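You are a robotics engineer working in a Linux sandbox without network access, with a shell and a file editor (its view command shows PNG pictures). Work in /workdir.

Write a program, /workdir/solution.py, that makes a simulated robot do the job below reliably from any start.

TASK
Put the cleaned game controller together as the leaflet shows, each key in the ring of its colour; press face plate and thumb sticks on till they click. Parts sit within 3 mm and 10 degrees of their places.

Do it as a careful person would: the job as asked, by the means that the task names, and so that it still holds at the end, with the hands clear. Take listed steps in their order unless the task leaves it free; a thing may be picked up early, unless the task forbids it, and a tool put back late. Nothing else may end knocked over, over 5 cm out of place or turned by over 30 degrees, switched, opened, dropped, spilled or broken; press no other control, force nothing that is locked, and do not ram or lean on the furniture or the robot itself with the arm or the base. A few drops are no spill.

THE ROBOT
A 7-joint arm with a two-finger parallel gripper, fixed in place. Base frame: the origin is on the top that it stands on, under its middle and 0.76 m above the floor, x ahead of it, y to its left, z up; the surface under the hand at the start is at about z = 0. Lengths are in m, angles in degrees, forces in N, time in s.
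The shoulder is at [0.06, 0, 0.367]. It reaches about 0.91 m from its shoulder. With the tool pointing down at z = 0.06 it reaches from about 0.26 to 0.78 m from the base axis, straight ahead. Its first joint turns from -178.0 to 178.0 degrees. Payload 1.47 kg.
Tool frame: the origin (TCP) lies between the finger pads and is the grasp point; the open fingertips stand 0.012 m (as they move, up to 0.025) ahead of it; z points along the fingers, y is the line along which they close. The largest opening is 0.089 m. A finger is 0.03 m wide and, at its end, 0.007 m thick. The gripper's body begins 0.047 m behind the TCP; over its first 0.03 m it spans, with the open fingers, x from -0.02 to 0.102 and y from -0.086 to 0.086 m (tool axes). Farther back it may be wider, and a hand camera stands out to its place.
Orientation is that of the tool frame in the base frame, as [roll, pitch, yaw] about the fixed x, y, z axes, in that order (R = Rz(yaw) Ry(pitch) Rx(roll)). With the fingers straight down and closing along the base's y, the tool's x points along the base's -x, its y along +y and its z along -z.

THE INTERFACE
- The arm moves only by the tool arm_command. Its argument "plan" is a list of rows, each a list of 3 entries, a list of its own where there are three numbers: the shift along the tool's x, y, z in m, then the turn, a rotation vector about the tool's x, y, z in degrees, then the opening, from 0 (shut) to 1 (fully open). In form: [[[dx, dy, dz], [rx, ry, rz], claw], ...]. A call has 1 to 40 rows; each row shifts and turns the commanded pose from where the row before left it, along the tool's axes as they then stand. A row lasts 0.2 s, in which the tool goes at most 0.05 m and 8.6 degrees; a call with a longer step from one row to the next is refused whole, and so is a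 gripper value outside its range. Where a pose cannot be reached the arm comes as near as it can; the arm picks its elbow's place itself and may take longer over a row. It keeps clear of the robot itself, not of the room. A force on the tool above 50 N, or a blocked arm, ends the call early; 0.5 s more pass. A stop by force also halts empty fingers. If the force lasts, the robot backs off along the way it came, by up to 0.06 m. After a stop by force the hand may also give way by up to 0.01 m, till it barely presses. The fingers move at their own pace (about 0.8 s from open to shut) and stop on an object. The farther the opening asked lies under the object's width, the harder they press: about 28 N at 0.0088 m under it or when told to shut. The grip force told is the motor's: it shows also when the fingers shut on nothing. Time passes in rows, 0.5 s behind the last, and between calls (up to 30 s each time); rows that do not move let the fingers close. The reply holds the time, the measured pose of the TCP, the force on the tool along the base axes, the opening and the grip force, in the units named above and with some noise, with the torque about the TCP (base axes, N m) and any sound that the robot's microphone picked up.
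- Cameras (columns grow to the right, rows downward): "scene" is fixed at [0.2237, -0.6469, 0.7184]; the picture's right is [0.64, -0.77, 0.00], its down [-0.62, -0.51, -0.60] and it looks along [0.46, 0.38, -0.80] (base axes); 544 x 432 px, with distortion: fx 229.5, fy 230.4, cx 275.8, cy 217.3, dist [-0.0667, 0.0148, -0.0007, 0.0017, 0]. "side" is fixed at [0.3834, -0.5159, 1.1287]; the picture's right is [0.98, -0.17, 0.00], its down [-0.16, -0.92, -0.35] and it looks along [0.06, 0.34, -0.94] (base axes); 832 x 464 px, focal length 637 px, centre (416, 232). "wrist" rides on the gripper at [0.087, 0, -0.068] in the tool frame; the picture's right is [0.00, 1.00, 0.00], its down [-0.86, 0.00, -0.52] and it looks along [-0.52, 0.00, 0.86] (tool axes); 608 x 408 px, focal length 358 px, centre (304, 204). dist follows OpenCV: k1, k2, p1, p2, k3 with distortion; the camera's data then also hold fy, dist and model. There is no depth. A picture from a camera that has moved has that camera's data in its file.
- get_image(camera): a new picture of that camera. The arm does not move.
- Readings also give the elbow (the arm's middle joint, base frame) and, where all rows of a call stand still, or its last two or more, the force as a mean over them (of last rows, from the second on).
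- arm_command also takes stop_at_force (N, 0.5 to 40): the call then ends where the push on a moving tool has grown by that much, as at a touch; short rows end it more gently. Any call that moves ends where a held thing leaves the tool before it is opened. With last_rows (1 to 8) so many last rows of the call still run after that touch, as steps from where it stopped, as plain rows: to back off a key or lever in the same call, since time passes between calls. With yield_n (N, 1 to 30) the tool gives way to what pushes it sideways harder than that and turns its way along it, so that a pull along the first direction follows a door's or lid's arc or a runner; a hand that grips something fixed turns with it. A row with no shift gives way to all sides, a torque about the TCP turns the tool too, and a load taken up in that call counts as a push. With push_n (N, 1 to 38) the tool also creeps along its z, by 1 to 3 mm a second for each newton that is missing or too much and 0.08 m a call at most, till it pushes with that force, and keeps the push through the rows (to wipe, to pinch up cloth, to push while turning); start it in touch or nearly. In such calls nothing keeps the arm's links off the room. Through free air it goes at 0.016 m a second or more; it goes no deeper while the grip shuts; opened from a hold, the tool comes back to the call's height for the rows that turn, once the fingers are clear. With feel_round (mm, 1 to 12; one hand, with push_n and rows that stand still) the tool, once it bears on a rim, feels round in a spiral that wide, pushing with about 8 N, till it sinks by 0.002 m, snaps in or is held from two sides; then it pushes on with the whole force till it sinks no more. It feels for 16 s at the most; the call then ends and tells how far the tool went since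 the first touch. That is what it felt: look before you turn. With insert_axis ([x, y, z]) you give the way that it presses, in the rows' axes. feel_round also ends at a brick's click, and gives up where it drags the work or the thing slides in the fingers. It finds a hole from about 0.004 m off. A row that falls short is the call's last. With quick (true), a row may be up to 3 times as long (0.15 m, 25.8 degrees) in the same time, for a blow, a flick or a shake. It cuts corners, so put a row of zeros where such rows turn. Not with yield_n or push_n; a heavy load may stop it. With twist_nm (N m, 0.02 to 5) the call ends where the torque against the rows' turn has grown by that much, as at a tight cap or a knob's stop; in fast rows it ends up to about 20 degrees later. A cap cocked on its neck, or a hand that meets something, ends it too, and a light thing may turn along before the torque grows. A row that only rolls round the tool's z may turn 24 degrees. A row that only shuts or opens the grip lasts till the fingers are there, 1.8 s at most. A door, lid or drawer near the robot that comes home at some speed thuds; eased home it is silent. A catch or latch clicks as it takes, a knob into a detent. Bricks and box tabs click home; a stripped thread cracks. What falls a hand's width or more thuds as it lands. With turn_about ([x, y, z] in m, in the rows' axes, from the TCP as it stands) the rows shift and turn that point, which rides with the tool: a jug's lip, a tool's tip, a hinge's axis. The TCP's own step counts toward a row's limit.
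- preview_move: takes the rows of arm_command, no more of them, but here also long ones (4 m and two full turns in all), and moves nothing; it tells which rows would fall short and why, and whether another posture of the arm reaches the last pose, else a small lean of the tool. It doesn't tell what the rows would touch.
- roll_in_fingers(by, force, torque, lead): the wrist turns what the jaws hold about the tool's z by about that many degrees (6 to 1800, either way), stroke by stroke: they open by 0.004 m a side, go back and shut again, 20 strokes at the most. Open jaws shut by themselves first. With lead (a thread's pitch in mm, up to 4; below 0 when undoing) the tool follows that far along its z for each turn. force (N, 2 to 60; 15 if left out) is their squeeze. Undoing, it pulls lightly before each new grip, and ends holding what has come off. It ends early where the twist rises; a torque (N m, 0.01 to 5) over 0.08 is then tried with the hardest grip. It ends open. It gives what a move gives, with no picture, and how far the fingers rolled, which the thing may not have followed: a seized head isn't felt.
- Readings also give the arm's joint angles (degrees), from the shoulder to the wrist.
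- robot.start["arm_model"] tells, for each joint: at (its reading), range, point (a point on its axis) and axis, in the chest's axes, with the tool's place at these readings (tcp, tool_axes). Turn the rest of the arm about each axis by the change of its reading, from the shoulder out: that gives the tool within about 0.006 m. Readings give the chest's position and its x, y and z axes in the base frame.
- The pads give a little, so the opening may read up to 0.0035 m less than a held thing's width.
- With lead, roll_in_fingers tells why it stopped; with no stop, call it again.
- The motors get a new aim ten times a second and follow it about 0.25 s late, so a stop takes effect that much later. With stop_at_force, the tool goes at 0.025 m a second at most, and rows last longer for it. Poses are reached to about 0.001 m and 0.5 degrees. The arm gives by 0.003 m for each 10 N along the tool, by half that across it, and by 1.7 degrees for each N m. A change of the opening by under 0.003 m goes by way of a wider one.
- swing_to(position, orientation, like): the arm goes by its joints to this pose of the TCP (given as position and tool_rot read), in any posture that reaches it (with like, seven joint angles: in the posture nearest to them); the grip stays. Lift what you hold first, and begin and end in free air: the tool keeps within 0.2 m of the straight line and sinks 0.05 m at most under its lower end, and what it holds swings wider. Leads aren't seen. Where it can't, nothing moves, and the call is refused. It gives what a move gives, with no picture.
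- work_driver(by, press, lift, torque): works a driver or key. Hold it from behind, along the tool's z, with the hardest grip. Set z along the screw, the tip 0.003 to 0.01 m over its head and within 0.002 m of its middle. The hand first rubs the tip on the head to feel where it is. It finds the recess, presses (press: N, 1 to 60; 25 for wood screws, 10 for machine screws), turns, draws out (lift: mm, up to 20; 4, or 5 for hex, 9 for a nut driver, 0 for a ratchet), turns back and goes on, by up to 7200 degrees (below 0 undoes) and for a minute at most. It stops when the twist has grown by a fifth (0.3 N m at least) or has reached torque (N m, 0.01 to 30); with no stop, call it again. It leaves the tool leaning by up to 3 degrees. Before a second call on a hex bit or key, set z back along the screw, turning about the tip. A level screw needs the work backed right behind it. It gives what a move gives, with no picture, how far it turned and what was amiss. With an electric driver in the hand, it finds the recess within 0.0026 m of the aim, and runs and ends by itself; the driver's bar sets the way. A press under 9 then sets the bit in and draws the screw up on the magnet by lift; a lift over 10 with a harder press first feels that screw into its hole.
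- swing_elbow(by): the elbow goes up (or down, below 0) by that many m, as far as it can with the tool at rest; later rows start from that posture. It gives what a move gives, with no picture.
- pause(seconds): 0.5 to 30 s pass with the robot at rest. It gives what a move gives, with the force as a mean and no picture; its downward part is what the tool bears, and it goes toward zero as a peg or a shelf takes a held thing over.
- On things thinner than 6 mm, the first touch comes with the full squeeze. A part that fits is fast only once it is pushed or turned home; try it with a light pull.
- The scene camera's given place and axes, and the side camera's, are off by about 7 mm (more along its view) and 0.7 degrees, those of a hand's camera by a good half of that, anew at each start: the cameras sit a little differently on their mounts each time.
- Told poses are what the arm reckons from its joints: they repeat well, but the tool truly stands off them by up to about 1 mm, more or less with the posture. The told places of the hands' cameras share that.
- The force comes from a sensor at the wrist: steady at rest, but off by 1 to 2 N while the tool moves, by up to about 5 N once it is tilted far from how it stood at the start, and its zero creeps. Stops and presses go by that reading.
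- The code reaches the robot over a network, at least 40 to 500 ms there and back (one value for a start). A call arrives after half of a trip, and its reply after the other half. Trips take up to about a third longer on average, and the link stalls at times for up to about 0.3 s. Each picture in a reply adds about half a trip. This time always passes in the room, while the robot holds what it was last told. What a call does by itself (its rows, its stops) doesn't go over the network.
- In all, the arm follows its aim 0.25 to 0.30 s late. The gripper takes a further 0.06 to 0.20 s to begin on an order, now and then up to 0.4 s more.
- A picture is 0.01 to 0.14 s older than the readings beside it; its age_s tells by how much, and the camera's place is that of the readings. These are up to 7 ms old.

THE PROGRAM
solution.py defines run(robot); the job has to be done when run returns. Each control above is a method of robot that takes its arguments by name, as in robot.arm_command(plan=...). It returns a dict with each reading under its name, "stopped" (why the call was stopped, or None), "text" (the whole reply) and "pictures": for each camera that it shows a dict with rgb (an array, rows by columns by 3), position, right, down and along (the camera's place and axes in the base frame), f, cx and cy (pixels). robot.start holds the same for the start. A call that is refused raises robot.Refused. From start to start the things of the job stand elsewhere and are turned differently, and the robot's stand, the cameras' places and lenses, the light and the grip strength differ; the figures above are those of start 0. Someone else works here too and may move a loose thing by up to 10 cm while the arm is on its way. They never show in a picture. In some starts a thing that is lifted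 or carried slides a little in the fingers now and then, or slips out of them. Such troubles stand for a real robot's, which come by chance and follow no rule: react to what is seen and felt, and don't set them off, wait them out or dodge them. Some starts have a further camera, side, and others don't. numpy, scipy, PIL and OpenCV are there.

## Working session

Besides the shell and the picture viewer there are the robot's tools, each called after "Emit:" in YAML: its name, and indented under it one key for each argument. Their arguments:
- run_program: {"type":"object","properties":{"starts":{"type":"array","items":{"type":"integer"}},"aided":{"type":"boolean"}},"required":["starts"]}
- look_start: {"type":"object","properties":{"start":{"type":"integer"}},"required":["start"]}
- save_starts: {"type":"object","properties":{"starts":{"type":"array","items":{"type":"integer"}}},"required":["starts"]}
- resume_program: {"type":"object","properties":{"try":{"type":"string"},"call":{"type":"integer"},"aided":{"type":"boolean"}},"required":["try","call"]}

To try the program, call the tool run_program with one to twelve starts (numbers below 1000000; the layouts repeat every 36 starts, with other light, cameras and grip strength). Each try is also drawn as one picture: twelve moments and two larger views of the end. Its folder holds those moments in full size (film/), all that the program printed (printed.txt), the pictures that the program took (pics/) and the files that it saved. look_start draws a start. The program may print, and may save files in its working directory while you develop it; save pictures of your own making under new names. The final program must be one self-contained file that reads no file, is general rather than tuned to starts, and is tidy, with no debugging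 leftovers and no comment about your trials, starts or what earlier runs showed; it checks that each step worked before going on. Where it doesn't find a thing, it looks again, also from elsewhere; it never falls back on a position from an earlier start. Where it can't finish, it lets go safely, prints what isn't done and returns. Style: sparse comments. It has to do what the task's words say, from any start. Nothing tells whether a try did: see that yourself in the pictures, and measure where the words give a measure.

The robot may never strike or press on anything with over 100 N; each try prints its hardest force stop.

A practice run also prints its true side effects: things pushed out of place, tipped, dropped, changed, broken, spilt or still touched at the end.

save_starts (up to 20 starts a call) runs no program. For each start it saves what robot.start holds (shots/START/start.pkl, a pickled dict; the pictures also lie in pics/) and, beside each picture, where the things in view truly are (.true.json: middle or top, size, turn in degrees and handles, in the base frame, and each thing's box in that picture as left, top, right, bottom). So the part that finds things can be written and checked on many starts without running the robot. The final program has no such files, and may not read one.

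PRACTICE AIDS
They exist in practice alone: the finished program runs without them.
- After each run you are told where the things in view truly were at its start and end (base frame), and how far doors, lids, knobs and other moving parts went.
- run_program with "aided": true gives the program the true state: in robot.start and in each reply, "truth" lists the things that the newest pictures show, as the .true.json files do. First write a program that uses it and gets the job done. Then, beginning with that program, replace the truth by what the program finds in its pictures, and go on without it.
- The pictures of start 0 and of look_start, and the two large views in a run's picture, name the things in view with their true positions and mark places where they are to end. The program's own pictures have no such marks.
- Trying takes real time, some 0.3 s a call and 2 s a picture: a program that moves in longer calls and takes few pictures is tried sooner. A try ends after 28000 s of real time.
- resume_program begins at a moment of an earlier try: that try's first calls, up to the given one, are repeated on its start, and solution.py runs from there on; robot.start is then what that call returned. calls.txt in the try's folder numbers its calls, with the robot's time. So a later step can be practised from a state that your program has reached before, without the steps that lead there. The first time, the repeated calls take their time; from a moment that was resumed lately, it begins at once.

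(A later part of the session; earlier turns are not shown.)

```bash
cd /workdir && cat src/e_holds.py
```

```text
# ---------------------------------------------------------------- choosing a hold

WIDE_GAP, NARROW_GAP = 10.0, 5.0  # how much wider than the part the fingers open
STRAIGHT_HOLDS = (0, 8, -8, 16, -16), (0, 2, -2, 6, -6, 10.5, -10.5)  # pitches, and places across the pads
ANY_HOLDS = range(-180, 180, 5), tuple(np.arange(-15, 16, 1.5))

# `tool` is the tool's pose in the part's frame and `span` tells how much of the part the pads cover;
# `source` and `goal` are the part's poses at both ends of the carry, turned to suit the hold.
Plan = collections.namedtuple("Plan", "tool width span source goal cost")


@functools.cache
class Holds:
    """The holds that share a grip and a pitch, and differ by shifts of the tool."""

    def __init__(self, kind, grip, pitch, asides):
        patch, across, high, self.width = kind.grips[grip]
        turn = tool_pose((0, 0, 0), 0, pitch)
        self.tool = patch @ turn @ pose(-tip_reach(self.width) * UP)
        aside, deep = np.array(list(itertools.product(asides, range(-8, 13)))).T[..., None]
        x, z = np.meshgrid(np.linspace(-across, across, 9), np.linspace(-high, high, 33))
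        x, _, z = apply(inv(turn), np.c_[x.ravel(), np.zeros(x.size), z.ravel()]).T
        covered = (np.abs(x + aside) < 13.8) & (z < deep - 1.7) & (z > deep - 24)
        spans = sum(share * (np.where(covered, v, -99).max(1) - np.where(covered, v, 99).min(1))
                    for v, share in ((x, 0.25), (z, 1)))
        body = apply(inv(patch @ turn), kind.solid)
        x, _, z = body[np.abs(body[:, 1]) > self.width / 2 + 1.5].T
        usable = (spans > 1.5) & ~((np.abs(x + aside) < 17) & (z < deep + 1.5)).any(1)
        self.shifts, self.spans = np.c_[-aside, 0 * aside, deep][usable], spans[usable]
        self.doubts = 60 / self.spans + 0.15 * np.abs(aside[usable, 0]) + 0.05 * abs(pitch)


def workable(tool):
    """Whether the hand can work at this tilt and roll."""
    tilt = np.degrees(np.arctan2(tool[..., 2, 0], -tool[..., 2, 2]))
    return (tilt > -37) & (tilt < 67) & (np.abs(tool[..., 2, 1]) < 0.38)


class Carry:
    """The ways to take up a part from its pose and bring it to a goal."""

    def __init__(self, arm, kind, start, holds, room):
        self.arm, self.kind, self.starts, self.room = arm, kind, start @ kind.likes, room
        families = (Holds(kind, grip, pitch, holds[1]) for grip in range(len(kind.grips)) for pitch in holds[0])
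        self.families = [f for f in families if len(f.spans) and workable(self.starts @ f.tool).any()]
        self.pickups, self.strains = functools.cache(self.pickups), {}

    def costs(self, holds, T, room, gap, open_to):
        """What it costs to work with each of the holds at the part's pose T, of those that are still open to choice."""
        tool, costs = T @ holds.tool, np.full(len(open_to), np.inf)

        def clearances(rise, gap, which):
            boxes = np.vstack([hand_boxes(holds.width + gap), finger_boxes(holds.width)])
            return room.clearances(nudged(tool, rise * UP), boxes, holds.shifts[which])

        costs[open_to] = 80 * (-clearances(-1, NARROW_GAP, open_to)).clip(0)
        for failed in room.shunned:
            if norm(offset(failed, tool)[3:]) < 25:
                costs[norm(apply(tool, holds.shifts) - failed[:3, 3]) < 5] = np.inf
        free = costs < 105
        if free.any():
            place = tuple(np.round(np.r_[tool[:3, 3] / 40, tool[:3, 1:3].ravel() * 8]))
            if place not in self.strains:
                self.strains[place] = postures_for(self.arm, tool, room)[1]
            costs[free] += (1.5 * (4 - clearances(4, gap, free)).clip(0) ** 2 + 12 * abs(tool[2, 1])
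                            + max(self.strains[place] / 3, self.strains[place] - 15))
        return np.where(free, costs, np.inf)

    def pickups(self, holds):
        """For each of the holds, the least cost of taking the part, and the turn of the part that gives it."""
        starts = self.starts[workable(self.starts @ holds.tool)]
        costs = np.array([self.costs(holds, T, self.room, WIDE_GAP, holds.spans > 0) for T in starts])
        return costs.min(0) + holds.doubts, starts[costs.argmin(0)]

    def to(self, goals, room):
        """The best plan that ends at one of the goals, each a pose and its cost, or None."""
        ends = np.array([T @ self.kind.likes for T, _ in goals]).reshape(-1, 4, 4)
        extras = np.repeat([cost for _, cost in goals], len(self.kind.likes))
        least, plan = 1000.0, None
        for holds in sorted(self.families, key=lambda holds: holds.doubts.min()):
            suited = workable(ends @ holds.tool)
            for goal, extra in sorted(zip(ends[suited], extras[suited]), key=lambda end: end[1]):
                if holds.doubts.min() + extra > least - 1:
                    break
                costs, sources = self.pickups(holds)
                open_to = costs + extra < least - 1
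                if not open_to.any():
                    break
                costs = costs + extra + self.costs(holds, goal, room, NARROW_GAP, open_to)
                k = costs.argmin()
                if costs[k] < least:
                    least = costs[k]
                    plan = Plan(holds.tool @ pose(holds.shifts[k]), holds.width, holds.spans[k], sources[k], goal, least)
        return plan
```

```bash
cd /workdir && cat src/f_job.py
```

```text
# ---------------------------------------------------------------- the job

SURVEY = [(190, 40), (240, -170), (20, -170), (-140, 10)]
WIDER_SURVEY = [(140, 0), (340, -150), (120, -240), (-90, -130), (-230, 40), (-80, 120), (120, 200), (420, -230)]
PLATE_STAGES = [(-182, 0), (60, -170), (200, -170), (180, 7)]
PLATE_SURVEY = [(-70, -110), (-60, 0), (-170, -100), (-290, 0), (-220, 90), (-80, 110), (80, 110),
                (110, -90), (320, -130), (130, -270)]
STAGES = [(0, -68), (130, 0), (170, 0), (0, 85), (80, -160), (180, -160),
          *((x, -94) for x in (-90, -30, 30, 80, 140, 200))]  # at the mat's edge a finger can dip below the part
AIMS = [(0, 0), (0, 0), (1.3, 0), (-1.3, 0), (0, 1.2), (0, -1.2)]
SLIDES = sorted(itertools.product((0, -1.5, 1.5), repeat=3), key=norm)


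class Seat:
    """A part's place in the shell, with the heights of its foot where it enters, is let go and is home."""

    def __init__(self, kind, spot, entry, release, home, hidden_to):
        self.kind, self.spot, self.entry, self.release, self.home = kind, spot, entry, release, home
        self.clicks, self.slope = kind in (PLATE, STICK), kind.slope
        self.sunk = hidden_to - home - kind.half

    def at(self, foot):
        return pose((*self.spot, foot + self.kind.half))

    def edges(self, T, picture):
        """The part's edges that stand clear of the seat."""
        points, normals = self.kind.edges(T, picture)
        showing = apply(inv(T), points)[:, 2] > self.sunk + 2
        return points[showing], normals[showing]

    def has_caught(self, part, shell):
        error = min((offset(shell @ self.at(self.home) @ like, part.pose) for like in self.kind.likes), key=norm)
        return part.kind is self.kind and norm(error[:2]) < 2.5 and norm(error[3:]) < 12 and error[2] < self.entry - self.home - 2

    def is_filled(self, shell, picture, white):
        home = shell @ self.at(self.home)
        seen = fit(self, home, [picture], (1, 1, 0.1, 0.1, 0.1, 2), (3, 2, 1.5, 1.5))[0]
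        error = offset(home, seen)
        showing = picture.mask([apply(seen, np.maximum(p, (-np.inf, -np.inf, self.sunk))) for p in self.kind.pieces])
        off_colour = self.kind.off_colour(tint_of(np.median(picture.rgb[showing], 0), white)) if showing.any() else 1
        note("sits", self.kind.name, error[[0, 1, 5]], support(self, seen, [picture]), off_colour)
        return norm(error[:3]) < 1.7 and abs(error[5]) < 7 and support(self, seen, [picture]) > 0.36 and off_colour < 0.25


def seats_for(ring_tints):
    """The seats in the leaflet's order, each key in the ring of its colour."""
    keys = min(itertools.permutations(KEYS), key=lambda keys: sum(map(Kind.off_colour, keys, ring_tints)))
    return [Seat(BATTERY, BAY, BOARD, 8.0, 4.2, BOARD), *(Seat(MOTOR, well, BOARD, 12.0, 4.3, BOARD) for well in WELLS),
            Seat(CROSS_KEY, CROSS, 17.6, BOARD, BOARD, 17.6),
            *(Seat(key, ring, 17.7, BOARD, BOARD, 17.7) for key, ring in zip(keys, RINGS)),
            Seat(PLATE, (0, 0), 32.5, RIM, RIM, RIM),
            *(Seat(STICK, post, 31.0, 17.4, 17.4, RIM + PLATE_THICK) for post in POSTS)]


class Load:
    """The part in the fingers, with its pose in the tool's frame and where it was taken."""

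    def __init__(self, kind, width, held, source):
        self.kind, self.width, self.held, self.source = kind, width, held, source

    def boxes(self):
        points = apply(self.held, self.kind.solid)
        slices = np.round(points[:, 0] / 12)
        return [np.c_[p.min(0), p.max(0)].ravel() for p in (points[slices == k] for k in np.unique(slices))]


class Job:
    def __init__(self, robot):
        self.robot, self.arm = robot, Arm(robot)
        self.mount = CAMERA_MOUNT
        self.bench = self.shell = self.white = self.overview = self.load = self.lost = None
        self.seats, self.filled, self.done, self.loose, self.failed_grasps = [], [], [], [], []
        self.clicks_before = self.searches = 0

    # ------------------------------------------------------------ getting about

    def seated(self):
        return [Part(seat.kind, self.shell @ seat.at(seat.home), 1.0) for seat in self.filled]

    def closed(self):
        return any(seat.kind is PLATE for seat in self.filled)

    def safe_height(self):
        """The height that clears any loose part, and the posts or the sticks on them."""
        return 57.0 if self.closed() else 39.0

    def room(self, without=None, floor=0.0):
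        things = [(apply(self.shell, SHELL_SOLID), 0.3)]
        things += [(apply(p.pose, p.kind.solid), 0.7) for p in self.seated()]
        things += [(apply(p.pose, p.kind.solid), 1.5) for p in self.loose if p is not without]
        return Room(self.bench, things, floor, self.failed_grasps)

    def load_boxes(self):
        return self.load.boxes() if self.load else []

    def above(self, tool, margin=None):
        """The tool raised till the hand and its load are at the height for travel, where the load has room to sag."""
        margin = margin or 10 + (0.13 * self.load.kind.radius if self.load else 0)
        boxes = np.vstack([hand_boxes(self.arm.opening), *self.load_boxes()])
        return nudged(tool, max(0, self.safe_height() + margin - apply(tool, corners(boxes))[:, 2].min()) * UP)

    def rise(self, margin=None):
        tool, high = self.arm.tool, self.above(self.arm.tool, margin)
        if high[2, 3] > tool[2, 3]:
            low = nudged(tool, min(14, high[2, 3] - tool[2, 3]) * UP)
            self.arm.follow(line(tool, low, 4) + line(low, high, 12))

    def lift(self):
        """Raises the load, by way of a step aside if something overhangs it."""
        room, high, boxes = self.room(floor=self.safe_height()), self.above(self.arm.tool), self.load.boxes()

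        def gap(shift):
            return min(7, room.clearance(nudged(high, shift), self.arm.opening, boxes))

        if gap(0) < 2:
            shifts = [way * toward(angle) for way in (0, 15, 30, 45, 60) for angle in range(0, 360, 45)]
            self.rise(margin=4)
            self.arm.straight(nudged(self.arm.tool, max(shifts, key=gap)), 5, stop_at_force=4)
        self.rise()

    def travel(self, goal):
        room = self.room(floor=self.safe_height())
        for posture, wide in itertools.product(postures_for(self.arm, goal, room)[0][:12:4], (False, True)):
            path = route(self.arm, posture, room, self.load_boxes(), wide)
            try:
                for joints in path or ():
                    self.arm.swing(joints)
            except self.robot.Refused as refusal:
                note("refused", self.arm.joints, joints, wide, refusal)
                continue
            if path:
                return
            note("no route", self.arm.joints, posture, wide)
        raise NoWay("no clear way for the hand")

    def easiest(self, options, room):
        """Of the (cost, pose) options, cheapest first, the pose that is best once the posture counts too."""
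        least, best = np.inf, None
        for cost, T in options:
            if cost >= least:
                break
            postures, strain = postures_for(self.arm, T, room)
            for joints in postures[:1]:
                cost += 3 * max(0, strain - 10) + 0.05 * abs(joints[6] - self.arm.joints[6])
                least, best = (cost, T) if cost < least else (least, best)
        if best is None:
            raise NoWay("no free pose for the hand")
        return best

    # ------------------------------------------------------------ looking

    def picture(self):
        data = self.robot.get_image(camera="wrist")["pictures"]["wrist"]
        return Picture(data, self.arm.tool, self.arm.opening, self.mount)

    def look(self, target, distance, heading=None, tilt=OVERHEAD, unlike=()):
        """Takes a picture of the target from the free pose nearest to the wished one, and unlike other pictures."""
        room = self.room(floor=self.safe_height())
        wish = heading_of(self.arm.tool) if heading is None else heading

        options = []
        for turn, lean in itertools.product(range(-180, 180, 20), (0, 15, 30, 45, -15)):
            tool = tool_pose((0, 0, 0), wish + turn, max(tilt - lean, -25))
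            camera = tool @ self.mount
            for extra, aside in itertools.product((0, 40, 90), (0, 0.3, -0.3)):
                eye = target - camera[:3, :3] @ (aside, 0, 1) * (distance + extra)
                alike = max([0] + [0.4 - norm(unit(eye - target) - unit(p.eye - target)) for p in unlike])
                cost = abs(turn) * (0.2 if heading is None else 2) + 2 * abs(lean) + extra + 300 * abs(aside)
                options.append((cost + 2000 * alike, tool, eye))

        def free_options():
            for cost, tool, eye in sorted(options, key=lambda option: option[0]):
                T = nudged(tool, eye - apply(tool, self.mount[:3, 3]))
                if (room.large.query(np.linspace(eye, target, 12)[:-2])[0].min() > 14
                        and min(room.clearance(T, FULL_OPEN), room.clearance(T, 15) + 5) > 10):
                    yield cost, T

        self.travel(self.easiest(free_options(), room))
        if self.arm.asked < FULL_OPEN:
            self.arm.grip(FULL_OPEN)
        return self.picture()

    def find_bench(self):
        pictures = list(self.robot.start["pictures"].values())
        for last_joint in (None, 0, 120, -120):
            if last_joint is not None:
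                self.arm.swing(np.r_[self.arm.joints[:6], last_joint])
                pictures += self.robot.get_image(camera="wrist")["pictures"].values()
            mat, match = find_mat(pictures)
            if match > 0.2:
                self.bench = self.shell = mat @ pose((0, -6, 0))
                return
        raise Trouble("the mat is not in sight")

    def find_shell(self):
        for spot in ((0, 0), (60, -60), (-80, -20), (150, 0)):
            picture = self.look(apply(self.bench, (*spot, 0)), 280, tilt=20)
            shell, share = best_fit(SHELL, shell_guesses(picture), [picture], (9, 9, 6, 0.5, 0.5, 4))
            if share > 0.5:
                self.shell = pose(shell[:3, 3] * (1, 1, 0) + MAT_TOP * UP, (0, 0, bearing(shell[:3, 0])))
                return
        raise Trouble("the shell is not in sight")

    def calibrate(self):
        """Finds how the camera sits on the hand, and the rings' colours, from views of the shell all round."""
        turns = [(70, 230, OVERHEAD), (80, 160, 0), (150, 160, 0), (220, 160, 0), (290, 160, 0), (290, 190, 25)]
        views, colours = [], []
        loops = [(RIM_POINTS + INNER_RIM) / 2] + [circle(6.7, ring) for ring in RINGS]
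        for turn, distance, tilt in turns if self.arm.joints[6] > 0 else turns[::-1]:
            picture = self.look(apply(self.shell, RIM * UP), distance, azimuth(self.shell) + turn, tilt)
            seen, share = best_fit(SHELL, shell_guesses(picture), [picture], (20, 20, 20, 5, 5, 5),
                                   (8, 6, 4, 3, 2, 1.5, 1.5))
            if share > 0.6:
                views.append((picture.tool, inv(seen) @ picture.camera))
                colours.append([picture.colours(apply(seen, level(loop, RIM))) for loop in loops])
        if len(views) < 4:
            raise Trouble("the shell is not seen well enough to calibrate the camera")

        def unpack(x):
            return CAMERA_MOUNT @ pose(x[:3], x[3:6]), nudged(self.shell, x[6:9], (0, 0, x[9]))

        def misfit(x):
            mount, shell = unpack(x)
            errors = [offset(tool @ mount, shell @ camera) / np.repeat([0.3, 0.1], 3) for tool, camera in views]
            return np.concatenate(errors + [x[:3] / 5, x[3:6], [x[8] / 0.7]])

        self.mount, self.shell = unpack(least_squares(misfit, np.zeros(10), loss="soft_l1").x)
        self.white, *rings = (np.median(np.vstack(samples), 0) for samples in zip(*colours))
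        self.bench, self.seats = self.shell, seats_for(tint_of(np.array(rings), self.white))
        note("rings", [s.kind.off_colour(t) * 100 for s, t in zip(self.seats[4:], tint_of(np.array(rings), self.white))])

    def follow_shell(self, picture):
        """Notes how the shell has slid in its jig; once the plate is on, that is what shows."""
        closed = self.closed()
        face, lift = (PLATE, pose((RIM + PLATE.half) * UP)) if closed else (SHELL, np.eye(4))
        hide = [q for p in self.seated() if p.kind is STICK or not closed for q in p.pieces]
        if self.load:
            hide += [apply(picture.tool @ self.load.held, p) for p in self.load.kind.pieces]
        level_shell = nudged(self.shell, (self.bench[2, 3] - self.shell[2, 3]) * UP)
        starts = [level_shell @ lift @ pose((x, y, 0), (0, 0, turn)) for x, y, turn in SLIDES]
        T, share = best_fit(face, starts, [picture], (2, 2, 0.4, 0.001, 0.001, 2), (4, 3, 2, 1.5, 1.5), hide)
        note("shell", offset(self.bench, T @ inv(lift))[[0, 1, 2, 5]], share)
        if share > 0.65:
            self.shell = T @ inv(lift)
        return share > 0.65

    def scan(self, point, distance, tilt=OVERHEAD):
        """Takes a picture in a search; each failed search shifts and turns the view."""
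        if not self.searches:
            return self.look(point, distance, tilt=tilt)
        heading = azimuth(self.bench) + 180 + 100 * self.searches
        return self.look(point + 35 * toward(137 * self.searches), distance, heading, tilt)

    def find_plate(self):
        last_seen = [p.centre for p in self.loose if p.kind is PLATE]
        self.loose = [p for p in self.loose if p.kind is not PLATE]
        for point in last_seen + [apply(self.bench, (*spot, 0)) for spot in PLATE_STAGES + PLATE_SURVEY]:
            with contextlib.suppress(NoWay):
                plate = plate_in(self.scan(point, 240, 25), self.bench, self.white)
                if plate:
                    self.loose.append(plate)
                    self.searches = 0
                    return plate
        self.searches += 1
        raise Trouble("the face plate is not in sight")

    def covers(self):
        plates = [p for p in self.loose if p.kind is PLATE]
        return ([apply(self.bench, q) for q in (*FURNISHINGS, *JIG, SCALE)] + [apply(self.shell, prism(OUTLINE, 0, RIM))]
                + ROBOT_BASE + [q for p in self.seated() + plates for q in p.pieces])

    def survey(self, spot):
        """Notes the parts round a spot."""
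        picture = self.scan(apply(self.bench, (*spot, 0)), 300)
        for part in recognise([picture], self.bench, self.white, self.covers()):
            twins = [p for p in self.loose if norm(p.centre - part.centre) < 12 and p.kind is not PLATE]
            if all(not p.sure and p.share < part.share for p in twins):
                self.loose = [p for p in self.loose if p not in twins] + [part]

    def inspect(self, point):
        """Looks closely from two sides, notes what lies round the point and gives the parts that are sure."""
        pictures = [self.look(point, 150, tilt=25)]
        pictures.append(self.look(point, 140, tilt=-5, unlike=pictures))
< truncated lines 286-337 >
...ictures))
            self.follow_shell(pictures[-1])
            if seat.is_filled(self.shell, pictures[-1], self.white):
                return True
        return False

    # ------------------------------------------------------------ handling

    def pick(self, part, plan):
        arm, kind, source = self.arm, part.kind, plan.source
        roomy = self.room(part).clearance(source @ plan.tool, plan.width + WIDE_GAP) > 0.5
        self.failed_grasps.append(source @ plan.tool)
        arm.grip(plan.width + (WIDE_GAP if roomy else NARROW_GAP))
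        self.travel(self.above(source @ plan.tool))
        self.loose.remove(part)
        picture = self.picture()
        seen, share = fit(kind, source, [picture], (2, 2, 0.05, 0.05, 0.05, 3 if kind.period else 0.05))
        note("hover", offset(source, seen)[[0, 1, 5]], share, support(kind, seen, [picture]))
        if support(kind, seen, [picture]) < 0.2 or norm(offset(source, seen)[:3]) > 3:
            raise Trouble(f"the {kind.name} is no longer where it was seen")
        self.loose.append(part)
        grasp = seen @ plan.tool
        near = nudged(grasp, 22 * UP)
        if arm.follow(line(arm.tool, near, 5) + line(near, nudged(grasp, -0.5 * UP), 2), stop_at_force=5):
            if arm.tool[2, 3] > grasp[2, 3] + np.clip(0.25 * plan.span, 1, 2.5):
                raise Trouble(f"the fingers met something beside the {kind.name}")
        elif arm.tool[2, 3] > grasp[2, 3] + 0.6:
            arm.straight(grasp, 0.5, stop_at_force=4)
        arm.grip(max(0, plan.width - 9))
        note("gripped", arm.opening, offset(grasp, arm.tool)[:3])
        if not -3.5 < arm.opening - plan.width < 2.5:
            raise Trouble(f"the fingers missed the {kind.name}")
        held = inv(plan.tool)
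        self.load = Load(kind, plan.width, nudged(held, offset(held, inv(arm.tool) @ seen)[:3] * (1, 0, 1)), seen)
        self.loose.remove(part)
        self.failed_grasps, self.lost = [], None
        self.lift()

    def let_go(self):
        self.arm.grip(max(self.arm.opening, self.load.width if self.load else 0) + NARROW_GAP)
        self.load = None
        self.rise()

    def stages(self, kind):
        """Free places to set a part down, each with a cost, the best first."""
        taken = cKDTree(np.vstack([ROBOT_BASE[0] * (1, 1, 0)] + [apply(p.pose, p.kind.solid) for p in self.loose]))
        stages = []
        for spot in apply(self.bench, level(np.array(PLATE_STAGES if kind is PLATE else STAGES), 0)):
            stage = pose((*spot[:2], ground_at(self.bench, spot)), bearing(self.bench[:3, 0]) * UP)
            free = taken.query(apply(stage @ kind.rests[0], kind.solid))[0].min()
            if free > 10:
                cramped = max(0, 30 - free) + 0.1 * max(0, 400 - norm(spot))
                stages.append((stage, cramped + 0.02 * norm(spot - self.shell[:3, 3])))
        return sorted(stages, key=lambda option: option[1])

    def set_down(self, goal):
        tool = goal @ inv(self.load.held)
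        self.travel(self.above(tool))
        near = nudged(tool, 10 * UP)
        self.arm.follow(line(self.arm.tool, near, 4) + line(near, nudged(tool, -6 * UP), 1), stop_at_force=4)
        self.loose.append(Part(self.load.kind, goal, 1.0, True))
        self.let_go()

    def restage(self, part):
        """Stands a part up at a free place, or else lays it there so that it can be stood up later."""
        kind, room, stages = part.kind, self.room(part), self.stages(part.kind)
        carry = Carry(self.arm, kind, part.pose, ANY_HOLDS, room)
        upright = [(stage @ kind.rests[0], cost) for stage, cost in stages]
        plan = carry.to(upright, room)
        least = plan.cost if plan else np.inf
        sides = [rest for rest in kind.rests if 45 < lean_of(rest) < 135 and lean_of(part.pose) > 45]
        for tries, (turn, (stage, cost)) in enumerate(itertools.product((-90, 180, -135, -45, 135, 0, 90), stages[:3])):
            if not sides or least < 120 + 20 * tries:
                break
            between = stage @ pose(turn=turn * UP) @ sides[0]
            onward = [goal for goal in upright if norm(offset(goal[0], between)[:3]) > 45]
            first = carry.to([(between, cost)], room)
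            second = first and Carry(self.arm, kind, between, ANY_HOLDS, room).to(onward, room)
            if second and first.cost + second.cost < least:
                least, plan = first.cost + second.cost, first
        anyhow = [(stage @ pose(turn=turn * UP) @ kind.grounded(inv(self.bench) @ part.pose), cost)
                  for stage, cost in stages[:3] for turn in range(0, 360, 180 if kind is PLATE else 45)]
        if least > 200:
            plan = min(filter(None, (plan, carry.to(anyhow, room))), key=lambda plan: plan.cost, default=None)
        if plan:
            note("restage", kind.name, lean_of(part.pose), lean_of(plan.goal), inv(plan.tool)[:3, 3], plan.span,
                 apply(inv(self.bench), plan.goal[:3, 3]), plan.cost, least)
            self.pick(part, plan)
            self.set_down(plan.goal)
        self.failed_grasps = []
        return plan is not None

    def insert(self, seat, local):
        """Lowers the load into its seat; where it lands on the edge, circles a little, then looks and aims anew."""
        arm, load = self.arm, self.load
        gripped = load.held
        inside = max(seat.entry - 3.5, seat.release + 0.5) if seat.kind is not PLATE else seat.entry - 8

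        def foot():
            return apply(inv(self.shell) @ arm.tool @ load.held, -load.kind.half * UP)[2]

        self.travel(self.above(self.shell @ local @ inv(load.held)))
        for aim in AIMS:
            picture = self.picture()
            load.held, sure = load.kind.in_hand(gripped, picture)
            if not sure:
                raise Trouble(f"the {load.kind.name} has slid in the fingers")
            self.follow_shell(picture)
            tool = self.shell @ local @ inv(load.held) @ pose((*aim, 0))
            arm.straight(nudged(tool, (seat.entry + 4 - seat.release) * UP), 5, stop_at_force=5)
            arm.straight(nudged(tool, -3 * UP), 1, stop_at_force=4)
            note("down", offset(tool, arm.tool)[:2] @ tool[:2, :2], foot(), inside)
            for radius in (0.7, 1.2):
                if foot() > inside:
                    middle = nudged(tool, (arm.tool[2, 3] - tool[2, 3]) * UP)
                    arm.push(4, [nudged(middle, radius * toward(a)) for a in range(0, 361, 45)] + [middle] * 3)
                    note("circled", offset(tool, arm.tool)[:2] @ tool[:2, :2], foot())
            if foot() <= inside or arm.clicks > self.clicks_before:
                return
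            self.rise()
        raise Trouble(f"the {load.kind.name} does not go into its place")

    def press_home(self, forces):
        """Pushes down ever harder till something clicks."""
        clicks = self.arm.clicks
        for force in forces:
            self.arm.push(force, [self.arm.tool] * 10)
            note("push", force, self.arm.tool[2, 3], self.arm.reply.get("heard"), self.arm.reply["contact_force"])
            if self.arm.clicks > clicks:
                break

    def touch(self, top, room, shift=(0, 0, 0)):
        """Sets the shut fingertips on a point, so that they also have room to go on by the shift."""
        poses = [tool_pose(top, heading) @ pose((aside, 0, -tip_reach(0) - 2))
                 for heading in range(0, 360, 15) for aside in (0, 8, -8)]
        gaps = [min(room.clearance(T, 0), room.clearance(nudged(T, shift), 0), 3) for T in poses]
        tool = self.easiest(sorted(((-20 * gap + norm((T[:3, 3] - top)[:2]), T) for gap, T in zip(gaps, poses) if gap > 0),
                                   key=lambda option: option[0]), room)
        self.arm.grip(0)
        if self.arm.opening > 3:
            raise Trouble("something is between the fingers")
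        self.travel(self.above(nudged(tool, 12 * UP)))
        self.arm.straight(nudged(tool, -5 * UP), 1.5, stop_at_force=4)

    def press(self, seat, forces):
        """Presses on the seat's part with shut fingers."""
        spot = (0, 25) if seat.kind is PLATE else seat.spot
        self.touch(apply(self.shell, (*spot, seat.home + 2 * seat.kind.half)), self.room())
        self.press_home(forces)
        self.rise()

    def drag(self, part):
        """Slides a part that no hold fits, under the shut fingertips, to the freest place near it."""
        room, body = self.room(part), apply(part.pose, part.kind.solid)
        top = body[body[:, 2] > body[:, 2].max() - 1].mean(0)
        obstacles = cKDTree(room.points.T[room.points[2] > body[:, 2].min() + 2])

        def crowding(shift):
            gaps = [obstacles.query(body + k * shift)[0] for k in (0.25, 0.5, 0.75, 1)]
            return np.mean(1 / (gaps[-1] + 2)) + np.mean(np.array(gaps) < 1.3)

        shifts = sorted((way * toward(angle) for way in (9, 16, 24) for angle in range(0, 360, 15)), key=crowding)
        for shift in shifts[:20]:
            with contextlib.suppress(NoWay):
                self.touch(top, room, shift)
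                note("drag", apply(inv(self.bench), top), shift @ self.bench[:3, :3], crowding(shift), crowding(0 * shift))
                self.arm.push(3, line(self.arm.tool, nudged(self.arm.tool, shift), 1.5))
                return self.rise()

    def recover(self):
        """Gets the hand up and empty; a load goes to a free place, or else back where it was taken."""
        load = self.load
        if not load or self.arm.opening < load.width - 4:
            self.load, self.lost = None, load.kind if load else self.lost
            return self.let_go()
        self.rise()
        room = self.room()
        for stage, _ in self.stages(load.kind):
            tools = [stage @ load.kind.rests[0] @ like @ inv(load.held) for like in load.kind.likes]
            free = [(0, T) for T in tools if workable(T) and room.clearance(nudged(T, 2 * UP), load.width + NARROW_GAP) > 1.5]
            with contextlib.suppress(NoWay):
                return self.set_down(self.easiest(free, room) @ load.held)
        self.set_down(load.source)

    def clear_shell(self):
        """Takes a lost part off the shell, unless it has dropped into a seat of its own."""
        self.loose = [p for p in self.loose if p.kind is not self.lost or norm(p.centre - self.shell[:3, 3]) > 120]
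        part = self.find_fallen(self.lost)
        if part:
            seats = [s for s in self.seats if s not in self.filled and s.has_caught(part, self.shell)]
            self.filled += seats
            self.loose += [] if seats else [part]
            if not seats and not self.restage(part):
                self.drag(part)
                raise Trouble(f"the fingers cannot get at the {part.kind.name} on the shell")
        self.lost = None

    def fetch(self, seat):
        """Takes up a part for the seat, after moving it or its neighbours if need be; gives its pose in the shell."""
        kind = seat.kind
        for moved in range(5):
            part = self.locate(kind)
            note("found", kind.name, apply(inv(self.bench), part.centre), lean_of(part.pose), part.share)
            carry = Carry(self.arm, kind, part.pose, STRAIGHT_HOLDS, self.room(part))
            plan = lean_of(part.pose) < 3 and carry.to([(self.shell @ seat.at(seat.release), 0)], self.room())
            if plan and (plan.cost < 70 or moved):
                note("hold", inv(plan.tool)[:3, 3], lean_of(plan.tool) - 180, plan.width, plan.span, plan.cost)
                self.pick(part, plan)
                return inv(self.shell) @ plan.goal
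            neighbours = [p for p in self.loose if p is not part and norm(p.centre - part.centre) < kind.radius + 45]
            if not self.restage(part) and not any(self.restage(p) for p in neighbours) and not plan:
                self.drag(part)
                break
        raise Trouble(f"the fingers cannot get at the {kind.name}")

    def fill(self, seat):
        def silent():
            return seat.clicks and seat not in self.done and self.arm.clicks == self.clicks_before

        if self.lost:
            self.clear_shell()
        if seat not in self.filled:
            if seat.kind is PLATE:
                self.review(self.seats[:-3])
            local, self.clicks_before = self.fetch(seat), self.arm.clicks
            self.insert(seat, local)
            self.filled.append(seat)
            if silent():
                with contextlib.suppress(Trouble):
                    self.press_home((7, 11, 15))
            self.let_go()
        if silent():
            self.press(seat, (15, 20, 25))
        if not self.sits(seat):
            self.press(seat, (18 if seat.clicks else 8,))
            if not self.sits(seat):
                self.filled.remove(seat)
                self.lost = seat.kind
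                self.done = [other for other in self.done if other is not seat]
                raise Trouble(f"the {seat.kind.name} is not in its place")
        if silent():
            print(f"The {seat.kind.name} looks home, but no click was heard.")
        self.done.append(seat)
        self.overview = self.look_over_shell()

    def review(self, seats):
        """Looks over the seats again and sees to any that is in doubt."""
        picture = self.look(apply(self.shell, RIM * UP), 210, tilt=10)
        self.follow_shell(picture)
        for seat in [seat for seat in seats if not seat.is_filled(self.shell, picture, self.white)]:
            self.persist(self.fill, seat)

    def persist(self, step, *details):
        """Does a step, and again after any trouble."""
        for attempt in range(8):
            try:
                if attempt:
                    self.recover()
                return step(*details)
            except (Trouble, self.robot.Refused) as trouble:
                note("TROUBLE", trouble)
                reason = trouble
        raise GivenUp(reason)

    def prepare(self):
        self.find_bench()
        self.find_shell()
        self.calibrate()
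        self.overview = self.look_over_shell()
        self.find_plate()
        for spot in SURVEY[::-1]:
            self.survey(spot)

    def assemble(self):
        self.persist(self.prepare)
        for seat in self.seats:
            self.persist(self.fill, seat)
        self.persist(self.review, self.seats[-3:])
        self.persist(self.look_over_shell)

    def give_up(self, reason):
        with contextlib.suppress(Trouble, self.robot.Refused):
            self.recover()
        with contextlib.suppress(Trouble, self.robot.Refused):
            self.let_go()
        missing = [seat.kind.name for seat in self.seats if seat not in self.done]
        print(f"Stopped: {reason}. Not in place: {', '.join(missing) or 'nothing' if self.seats else 'all parts'}.")


def run(robot):
    job = Job(robot)
    try:
        job.assemble()
    except GivenUp as reason:
        job.give_up(reason)
```

```bash
cd /workdir && sed -n 280,345p src/f_job.py; cat dev/lg.py dev/ed.py dev/ends.py; cat dev/t_fallen.py
```

```text
                self.loose = [p for p in self.loose if p not in twins] + [part]

    def inspect(self, point):
        """Looks closely from two sides, notes what lies round the point and gives the parts that are sure."""
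        pictures = [self.look(point, 150, tilt=25)]
        pictures.append(self.look(point, 140, tilt=-5, unlike=pictures))
        known = [p for p in self.loose if p.sure and p.kind is not PLATE and norm((p.centre - point)[:2]) < 45]
        found = recognise(pictures, self.bench, self.white, self.covers(), lambda p: norm((p - point)[:2]) < 65, known)
        found = [Part(p.kind, p.kind.righted(p.pose, pictures), p.share) for p in found]
        for part in found:
            part.sure = part.share > (0.29 if self.searches else 0.36)
        self.loose = [p for p in self.loose if p.kind is PLATE or norm((p.centre - point)[:2]) > 45
                      and all(norm(p.centre - q.centre) > 12 for q in found)] + found
        return [p for p in found if p.sure]

    def locate(self, kind):
        if kind is PLATE:
            return self.find_plate()
        here = apply(inv(self.bench), self.arm.tool[:3, 3])[:2]
        for spot in [None, tuple(here)] + sorted(SURVEY, key=lambda spot: norm(spot - here)) + WIDER_SURVEY:
            if spot:
                with contextlib.suppress(NoWay):
                    self.survey(spot)
            for lead in sorted((p for p in self.loose if p.kind is kind), key=lambda p: -p.share):
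                with contextlib.suppress(NoWay):
                    found = [p for p in self.inspect(lead.centre) if p.kind is kind]
                    if found:
                        self.searches = 0
                        return min(found, key=lambda p: norm(p.centre - lead.centre))
        self.searches += 1
        raise Trouble(f"no {kind.name} is in sight")

    def look_over_shell(self):
        return self.look(apply(self.shell, RIM * UP), 240)

    def find_fallen(self, kind):
        """Looks for a lost part on the shell, where that differs from how it last looked."""
        self.arm.grip(FULL_OPEN)
        self.travel(self.overview.tool)
        picture, z = self.picture(), MAT_TOP + RIM + PLATE_THICK * self.closed()
        if kind is PLATE:
            return plate_in(picture, self.bench, self.white)
        for point in changes(picture, self.overview, z, apply(self.shell, prism(rectangle(100, 65), 0, 30)))[:3]:
            pictures = [self.look(point, 150, tilt=25)]
            for _ in range(2):
                pictures.append(self.look(point, 150, tilt=0, unlike=pictures))
            part = tumbled(kind, pictures, picture.eye, point, self.white)
            note("fallen", kind.name, *([apply(inv(self.bench), part.centre), lean_of(part.pose), part.share] if part else []))
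            if part and part.share > 0.42:
                self.follow_shell(pictures[0])
                return part

    def sits(self, seat):
        """Looks, from up to three sides, whether the seat's part is home."""
        pictures = []
        for _ in range(3):
            pictures.append(self.look(apply(self.shell, (*seat.spot, RIM)), 170 if seat.kind is PLATE else 150,
                                      tilt=0, unlike=pictures))
            self.follow_shell(pictures[-1])
            if seat.is_filled(self.shell, pictures[-1], self.white):
                return True
        return False

    # ------------------------------------------------------------ handling

    def pick(self, part, plan):
import sys; sys.path[:0]=['/tmp','/workdir/dev']
import os; os.environ['OMP_NUM_THREADS']=os.environ['OPENBLAS_NUM_THREADS']='1'
from lib import *
import lib,pickle,time,glob
from mos import mosaic
from t_plan import R
np.set_printoptions(suppress=True,precision=1,linewidth=200)
lib.note=lambda *a: print(*a)
_c={}
def log(run):
    if run not in _c: _c[run]=pickle.load(open(f'/workdir/runs/{run}/log.pkl','rb'))
    return _c[run]
def load(run,i):
    e=log(run)[i]; j=Job(R(int(run.split('start')[1])%36)); lib._restore(j,e['state'])
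    j.arm.tool,j.arm.opening,j.arm.joints,j.arm.asked=e['tool'],e['opening'],e['joints'],e['state']['asked']
    return j,pic(run,i,j.mount)
def pic(run,i,mount):
    e=log(run)[i]; return Picture(dict(e['data'],rgb=cv2.imdecode(e['png'],1)),e['tool'],e['opening'],mount)
def bgr(p,g=1.0): return np.uint8(255*(p.rgb[...,::-1]/255)**g).copy()
def crop(p,at,r=60,sc=4,marks=(),g=0.6):
    c=p.project(np.array(at,float)); A=np.array([[sc,0,sc*(r-c[0])],[0,sc,sc*(r-c[1])]],float)
    im=cv2.warpAffine(bgr(p,g),A,(2*r*sc,2*r*sc),flags=cv2.INTER_CUBIC)
    for pts,col in marks:
        for q in p.project(pts)@A[:,:2].T+A[:,2]: cv2.circle(im,tuple(np.int32(np.round(q))),1,col,-1)
    return im
if __name__=='__main__':
    # lg.py cols scale run:i,i run:i
    ims,ls=[],[]
    for a in sys.argv[3:]:
        run,ii=a.split(':')
        for i in map(int,ii.split(',')):
            ims.append(np.uint8(255*(cv2.imdecode(log(run)[i]['png'],1)[...,::-1]/255)**0.7)); ls.append(f'{run} p{i}')
    mosaic(ims,int(sys.argv[1]),'/tmp/m.png',float(sys.argv[2]),ls)
def sub(f,a,b):
    f='/workdir/'+f; s=open(f).read(); assert s.count(a)==1,(f,a,s.count(a)); open(f,'w').write(s.replace(a,b))
def cut(f,a,b,new):
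    f='/workdir/'+f; s=open(f).read(); i=s.index(a); k=s.index(b,i) if b else len(s); open(f,'w').write(s[:i]+new+s[k:])
A,B,C,P,H,J,D='src/a_core.py','src/b_vision.py','src/c_things.py','src/d_parts.py','src/e_holds.py','src/f_job.py','dev/dbg.py'
import sys,glob,cv2,numpy as np,pickle
sys.path.insert(0,'/workdir/dev')
from mos import mosaic
ims,ls=[],[]
for r in sys.argv[1:]:
    for d in sorted(glob.glob(f'/workdir/runs/{r}*')):
        L=pickle.load(open(d+'/log.pkl','rb'))
        for e in L[-2:]:
            ims.append(np.uint8(255*(cv2.imdecode(e['png'],1)[...,::-1]/255)**0.7)); ls.append(d.split('/')[-1])
mosaic(ims,4,'/tmp/m.png',0.8,ls)
from lg import *
def fallen(run,i,kind,first):
    j,p=load(run,i); P=[pic(run,k,j.mount) for k in (i-2,i-1,i)]
    point=P[0].on_level(P[0].centre,24+9*j.closed()); return j,tumbled(kind,P,pic(run,first,j.mount).eye,point,j.white)
if __name__=='__main__':
  G=KEYS[3]
  for run,i,kind in (('032_start0',19,BATTERY),('032_start0',33,MOTOR),('032_start0',47,MOTOR),('032_start22',19,BATTERY),('033_start0',19,BATTERY),('033_start0',37,MOTOR),('033_start0',42,MOTOR),('033_start0',56,MOTOR),('033_start0',70,CROSS_KEY),('033_start0',102,KEYS[0]),('033_start0',116,KEYS[0]),('033_start0',148,KEYS[2]),('033_start0',160,KEYS[2]),*[('033_start0',i,G) for i in (174,179,183,188,192,197,202)]):
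    t=time.time(); j,part=fallen(run,i,kind,i-3); print(run,i,kind.name,apply(inv(j.bench),part.centre),round(lean_of(part.pose)),round(part.share,2),round(time.time()-t,1))
```

```bash
cd /workdir && tail -60 runs/047_start120/notes.txt | cut -c1-200; echo ------; sed -n 1,90p runs/047_start44/notes.txt | cut -c1-200
```

```text
1275 p132 no route [ 1.3 57.6 -13.9 68.6 36.7 45.1 113.3] [ 93.1 -94.8 -68.5 157.5 -57.8 111.5 -121.9] True
1275 p132 no route [ 1.3 57.6 -13.9 68.6 36.7 45.1 113.3] [-15.6 -5.6 -7.2 145.0 -22.1 66.9 153.2] False
1275 p132 no route [ 1.3 57.6 -13.9 68.6 36.7 45.1 113.3] [-15.6 -5.6 -7.2 145.0 -22.1 66.9 153.2] True
1275 p132 no route [ 1.3 57.6 -13.9 68.6 36.7 45.1 113.3] [ 42.2 -12.4 -64.2 144.1 -30.8 71.4 161.2] False
1275 p132 no route [ 1.3 57.6 -13.9 68.6 36.7 45.1 113.3] [ 42.2 -12.4 -64.2 144.1 -30.8 71.4 161.2] True
1275 p132 no route [ 1.3 57.6 -13.9 68.6 36.7 45.1 113.3] [-104.4 -36.4  81.1 145.6  13.8  64.3 121.2] False
1275 p132 no route [ 1.3 57.6 -13.9 68.6 36.7 45.1 113.3] [-104.4 -36.4  81.1 145.6  13.8  64.3 121.2] True
1275 p132 no route [ 1.3 57.6 -13.9 68.6 36.7 45.1 113.3] [-28.6 28.1 21.2 101.3 -22.5 82.6 164.1] False
1275 p132 no route [ 1.3 57.6 -13.9 68.6 36.7 45.1 113.3] [-28.6 28.1 21.2 101.3 -22.5 82.6 164.1] True
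1275 p132 no route [ 1.3 57.6 -13.9 68.6 36.7 45.1 113.3] [ 29.5 36.0 -48.0 102.1  8.2 78.9 140.1] False
1275 p132 no route [ 1.3 57.6 -13.9 68.6 36.7 45.1 113.3] [ 29.5 36.0 -48.0 102.1  8.2 78.9 140.1] True
1275 p132 no route [ 1.3 57.6 -13.9 68.6 36.7 45.1 113.3] [ -5.6 26.5 -5.8 101.9 -12.2 79.6 156.1] False
1275 p132 no route [ 1.3 57.6 -13.9 68.6 36.7 45.1 113.3] [ -5.6 26.5 -5.8 101.9 -12.2 79.6 156.1] True
1275 p132 no route [ 1.3 57.6 -13.9 68.6 36.7 45.1 113.3] [-29.8 52.5 -1.4 59.5 -21.7 89.6 135.7] False
1275 p132 no route [ 1.3 57.6 -13.9 68.6 36.7 45.1 113.3] [-29.8 52.5 -1.4 59.5 -21.7 89.6 135.7] True
1275 p132 no route [ 1.3 57.6 -13.9 68.6 36.7 45.1 113.3] [-43.9 55.4 25.9 58.0 -41.2 95.9 143.7] False
1275 p132 no route [ 1.3 57.6 -13.9 68.6 36.7 45.1 113.3] [-43.9 55.4 25.9 58.0 -41.2 95.9 143.7] True
1275 p132 no route [ 1.3 57.6 -13.9 68.6 36.7 45.1 113.3] [ -4.1 64.3 -54.3 59.6 20.2 89.3 115.7] False
1275 p132 no route [ 1.3 57.6 -13.9 68.6 36.7 45.1 113.3] [ -4.1 64.3 -54.3 59.6 20.2 89.3 115.7] True
1275 p132 no route [ 1.3 57.6 -13.9 68.6 36.7 45.1 113.3] [-46.4  7.8 10.1 129.8 -28.9 65.2 143.7] False
1275 p132 no route [ 1.3 57.6 -13.9 68.6 36.7 45.1 113.3] [-46.4  7.8 10.1 129.8 -28.9 65.2 143.7] True
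1275 p132 no route [ 1.3 57.6 -13.9 68.6 36.7 45.1 113.3] [ 23.9 15.5 -62.3 130.9 -14.0 60.1 131.7] False
1275 p132 no route [ 1.3 57.6 -13.9 68.6 36.7 45.1 113.3] [ 23.9 15.5 -62.3 130.9 -14.0 60.1 131.7] True
1275 p132 no route [ 1.3 57.6 -13.9 68.6 36.7 45.1 113.3] [ 38.7 32.3 -78.8 131.2  5.7 58.8 115.7] False
1275 p132 no route [ 1.3 57.6 -13.9 68.6 36.7 45.1 113.3] [ 38.7 32.3 -78.8 131.2  5.7 58.8 115.7] True
1275 p132 no route [ 1.3 57.6 -13.9 68.6 36.7 45.1 113.3] [-13.9 -20.6  7.7 158.7 -10.6 70.6 161.0] False
1275 p132 no route [ 1.3 57.6 -13.9 68.6 36.7 45.1 113.3] [-13.9 -20.6  7.7 158.7 -10.6 70.6 161.0] True
1275 p132 no route [ 1.3 57.6 -13.9 68.6 36.7 45.1 113.3] [ 12.5 -21.4 -19.2 158.2 -18.6 72.9 169.0] False
1275 p132 no route [ 1.3 57.6 -13.9 68.6 36.7 45.1 113.3] [ 12.5 -21.4 -19.2 158.2 -18.6 72.9 169.0] True
1275 p132 no route [ 1.3 57.6 -13.9 68.6 36.7 45.1 113.3] [-57.9 -32.9 53.5 158.7 10.0 70.5 141.0] False
1275 p132 no route [ 1.3 57.6 -13.9 68.6 36.7 45.1 113.3] [-57.9 -32.9 53.5 158.7 10.0 70.5 141.0] True
1275 p132 no route [ 1.3 57.6 -13.9 68.6 36.7 45.1 113.3] [ 42.4 -32.9  -5.5 165.1  2.9  62.8 -161.2] False
1275 p132 no route [ 1.3 57.6 -13.9 68.6 36.7 45.1 113.3] [ 42.4 -32.9  -5.5 165.1  2.9  62.8 -161.2] True
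1275 p132 no route [ 1.3 57.6 -13.9 68.6 36.7 45.1 113.3] [ 63.6 -36.5 -28.2 164.9 -10.9  63.7 -149.2] False
1275 p132 no route [ 1.3 57.6 -13.9 68.6 36.7 45.1 113.3] [ 63.6 -36.5 -28.2 164.9 -10.9  63.7 -149.2] True
1275 p132 no route [ 1.3 57.6 -13.9 68.6 36.7 45.1 113.3] [ 80.4 -44.5 -46.1 164.0 -24.2  67.7 -137.2] False
1275 p132 no route [ 1.3 57.6 -13.9 68.6 36.7 45.1 113.3] [ 80.4 -44.5 -46.1 164.0 -24.2  67.7 -137.2] True
1275 p132 no route [ 1.3 57.6 -13.9 68.6 36.7 45.1 113.3] [ 1.2 -28.5 15.8 165.3 10.7 43.9 169.5] False
1275 p132 no route [ 1.3 57.6 -13.9 68.6 36.7 45.1 113.3] [ 1.2 -28.5 15.8 165.3 10.7 43.9 169.5] True
1275 p132 no route [ 1.3 57.6 -13.9 68.6 36.7 45.1 113.3] [ 54.4 -35.7 -43.7 163.9 -32.0  49.5 -158.5] False
1275 p132 no route [ 1.3 57.6 -13.9 68.6 36.7 45.1 113.3] [ 54.4 -35.7 -43.7 163.9 -32.0  49.5 -158.5] True
1275 p132 no route [ 1.3 57.6 -13.9 68.6 36.7 45.1 113.3] [ -89.4 -44.6  81.9 142.7 -127.4 -60.0 -62.5] False
1275 p132 no route [ 1.3 57.6 -13.9 68.6 36.7 45.1 113.3] [ -89.4 -44.6  81.9 142.7 -127.4 -60.0 -62.5] True
1275 p132 no route [ 1.3 57.6 -13.9 68.6 36.7 45.1 113.3] [ 9.6 -0.9 -14.0 150.9 16.6 17.7 142.6] False
1275 p132 no route [ 1.3 57.6 -13.9 68.6 36.7 45.1 113.3] [ 9.6 -0.9 -14.0 150.9 16.6 17.7 142.6] True
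1275 p132 no route [ 1.3 57.6 -13.9 68.6 36.7 45.1 113.3] [ 75.2 -5.9 -82.1 151.3  0.2 16.8 154.6] False
1275 p132 no route [ 1.3 57.6 -13.9 68.6 36.7 45.1 113.3] [ 75.2 -5.9 -82.1 151.3  0.2 16.8 154.6] True
1275 p132 no route [ 1.3 57.6 -13.9 68.6 36.7 45.1 113.3] [-84.9 -4.1 82.0 150.2 27.5 19.3 134.6] False
1275 p132 no route [ 1.3 57.6 -13.9 68.6 36.7 45.1 113.3] [-84.9 -4.1 82.0 150.2 27.5 19.3 134.6] True
1275 p132 no route [ 1.3 57.6 -13.9 68.6 36.7 45.1 113.3] [-46.6 52.7  0.7 57.2 -15.3 77.8 120.4] False
1275 p132 no route [ 1.3 57.6 -13.9 68.6 36.7 45.1 113.3] [-46.6 52.7  0.7 57.2 -15.3 77.8 120.4] True
1275 p132 no route [ 1.3 57.6 -13.9 68.6 36.7 45.1 113.3] [-59.5 55.6 26.7 55.8 -35.9 82.7 128.4] False
1275 p132 no route [ 1.3 57.6 -13.9 68.6 36.7 45.1 113.3] [-59.5 55.6 26.7 55.8 -35.9 82.7 128.4] True
1275 p132 no route [ 1.3 57.6 -13.9 68.6 36.7 45.1 113.3] [-21.0 64.2 -54.6 56.1 32.3 81.5 100.4] False
1275 p132 no route [ 1.3 57.6 -13.9 68.6 36.7 45.1 113.3] [-21.0 64.2 -54.6 56.1 32.3 81.5 100.4] True
1275 p132 TROUBLE no thumb stick is in sight
1423 p145 TROUBLE no thumb stick is in sight
1526 p158 TROUBLE no thumb stick is in sight
1637 p171 TROUBLE no thumb stick is in sight
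1732 p184 TROUBLE no thumb stick is in sight
------
  24 p6 rings [2.1 1.5 1.3 0.6]
  31 p8 plate [-181.9  0.1  5.3] 0.21 0.98 True
  62 p14 found battery [ 281.7 -155.9  -0.0] 0.11 0.80
  62 p14 hold [-2.0 0.0 28.0] 0.00 35.80 6.06 10.30
  69 p15 hover [ 0.3 -0.0 -0.2] 0.95 0.85
  75 p15 gripped 36.00 [-0.1 -0.6 -0.3]
  80 p16 in hand [-0.1 -0.2 2.0] 0.86
  80 p16 shell [-0.1 0.3 0.0 0.0] 0.96
  86 p16 down [0.0 0.3] 6.08 8.50
  92 p17 shell [-0.1 -0.0 0.1 -0.0] 0.96
  92 p17 sits battery [0.0 0.4 0.3] 0.91 0.04
 100 p20 found motor [135.0  6.8  6.0] 0.04 0.69
 100 p20 hold [ 0.0 0.0 26.3] 0.00 16 2.32 25.89
 112 p21 hover [-0.0 -0.7 0.0] 0.84 0.58
 117 p21 gripped 15.90 [ 0.5 -0.5 -1.2]
 121 p22 in hand [-0.1 -0.2 0.2] 0.82
 121 p22 shell [-0.6 0.1 0.3 -0.0] 0.96
 125 p22 down [-0.8 0.2] 11.65 12.50
 131 p23 shell [-0.1 -0.0 0.1 0.0] 0.94
 131 p23 sits motor [-0.0 0.5 0.1] 0.64 0.09
 139 p26 found motor [ 325.9 -122.2  0.6] 0.05 0.69
 139 p26 hold [ 0.0 0.0 26.3] 0.00 16 2.32 25.91
 150 p27 hover [ 0.3 0.0 -0.0] 0.87 0.63
 155 p27 gripped 15.90 [-0.1 -0.3 -0.4]
 158 p27 TROUBLE the held thing left the tool; the commanded pose is now the measured one
 170 p28 changes [14.9 14.0 11.6 9.5 7.9 7.6 7.6 5.2]
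 177 p31 fallen motor [-46.2 -49.9 23.9] 4.92 0.00
 183 p34 fallen motor [ 76.1 -58.9 32.1] 50.65 0.00
 190 p37 fallen motor [19.0 -2.2 15.0] 61.12 0.43
 190 p37 shell [-0.2 -0.2 0.2 0.1] 0.94
 190 p37 restage motor 61.12 0.00 [-12.0  0.0 25.3] 3.06 [ 80.0 -94.0  6.5] 120.57 120.57
 217 p38 hover [1.1 0.7 0.0] 0.43 0.47
 222 p38 gripped 15.20 [ 0.5 -0.1 0.5]
 434 p83 found motor [ 340.0 -122.7  2.1] 90.00 0.49
 434 p83 restage motor 90.00 90.00 [ 0.0 0.0 20.2] 11.59 [ 0.0 85.0 8.0] 8.40 76.36
 453 p84 hover [ 0.1 0.1 -0.0] 0.89 0.52
 459 p84 gripped 13.20 [ 0.1 0.1 -0.6]
 485 p86 found motor [-0.8 85.1 7.7] 89.98 0.64
 485 p86 restage motor 89.98 0.00 [-7.5 0.0 26.3] 1.97 [-30.0 -94.0  6.5] 67.00 67.00
 502 p87 hover [ 0.0 0.1 -0.0] 0.84 0.61
 509 p87 gripped 15.90 [-0.2 -0.2 -0.5]
 539 p89 found motor [-29.5 -93.6  6.4] 0.02 0.67
 539 p89 hold [ 0.0 0.0 26.3] 0.00 16 2.32 25.89
 550 p90 hover [-0.1 -0.4 -0.0] 0.83 0.62
 556 p90 gripped 15.90 [-0.4 -0.2 -0.4]
 559 p91 in hand [-0.1 -0.2 -0.0] 0.89
 559 p91 shell [-0.6 2.0 0.1 -1.8] 0.07
 563 p91 down [ 0.1 -0.5] 19.63 12.50
 566 p91 circled [-0.1 0.0] 19.43
 569 p91 circled [0.6 0.2] 19.33
 570 p92 in hand [-0.3 -0.2 -2.1] 0.87
 570 p92 shell [-1.0 1.9 0.0 -1.1] 0.06
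 574 p92 down [-0.3 0.2] 19.41 12.50
 577 p92 circled [-0.5 0.6] 19.42
 580 p92 circled [ 0.6 -0.4] 19.22
 582 p93 in hand [-0.5 -0.2 -3.2] 0.85
 582 p93 shell [-0.9 2.2 -0.1 0.8] 0.06
 586 p93 down [-0.2 0.2] 19.13 12.50
 589 p93 circled [-0.3 -0.3] 19.04
 592 p93 circled [ 0.1 -0.3] 18.93
 594 p94 in hand [-0.6 -0.2 -5.0] 0.85
 594 p94 shell [-0.8 2.1 0.0 -1.7] 0.05
 598 p94 down [-0.2 0.7] 19.09 12.50
 601 p94 circled [ 0.0 -0.1] 19.10
 604 p94 circled [-0.2 0.1] 18.99
 606 p95 in hand [-0.6 -0.2 -5.3] 0.83
 606 p95 shell [ 0.3 1.3 -0.2 -0.5] 0.05
 610 p95 down [-0.0 0.4] 19.06 12.50
 612 p95 circled [-0.0 0.1] 19.06
 616 p95 circled [ 0.1 -0.0] 18.86
 617 p96 in hand [-0.6 -0.2 -4.9] 0.62
 617 p96 shell [ 0.3 1.4 -0.2 1.1] 0.06
 621 p96 down [-0.3 0.8] 18.98 12.50
 624 p96 circled [-0.4 -0.3] 18.98
 627 p96 circled [0.7 0.4] 18.78
 629 p96 TROUBLE the motor does not go into its place
 648 p98 found motor [ 0.5 84.2 6.8] 0.01 0.64
 648 p98 hold [ 0.0 0.0 26.3] 0.00 16 2.32 25.88
 661 p99 hover [0.2 0.1 0.0] 0.81 0.61
 667 p99 gripped 15.90 [ 0.2 0.6 -0.6]
 675 p100 in hand [ 0.0 -0.0 0.9] 0.89
 675 p100 shell [-0.9 1.9 -0.0 -1.0] 0.07
 679 p100 down [0.3 0.7] 20.25 12.50
 682 p100 circled [-0.4 0.7] 20.05
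 685 p100 circled [ 0.4 -0.7] 20.05
 687 p101 in hand [-0.1 -0.1 -1.3] 0.81
 687 p101 shell [-1.6 2.0 -0.1 -0.6] 0.07
 691 p101 down [-0.7 0.2] 19.97 12.50
 694 p101 circled [-0.1 0.7] 19.77
 697 p101 circled [ 0.6 -0.2] 19.88
```

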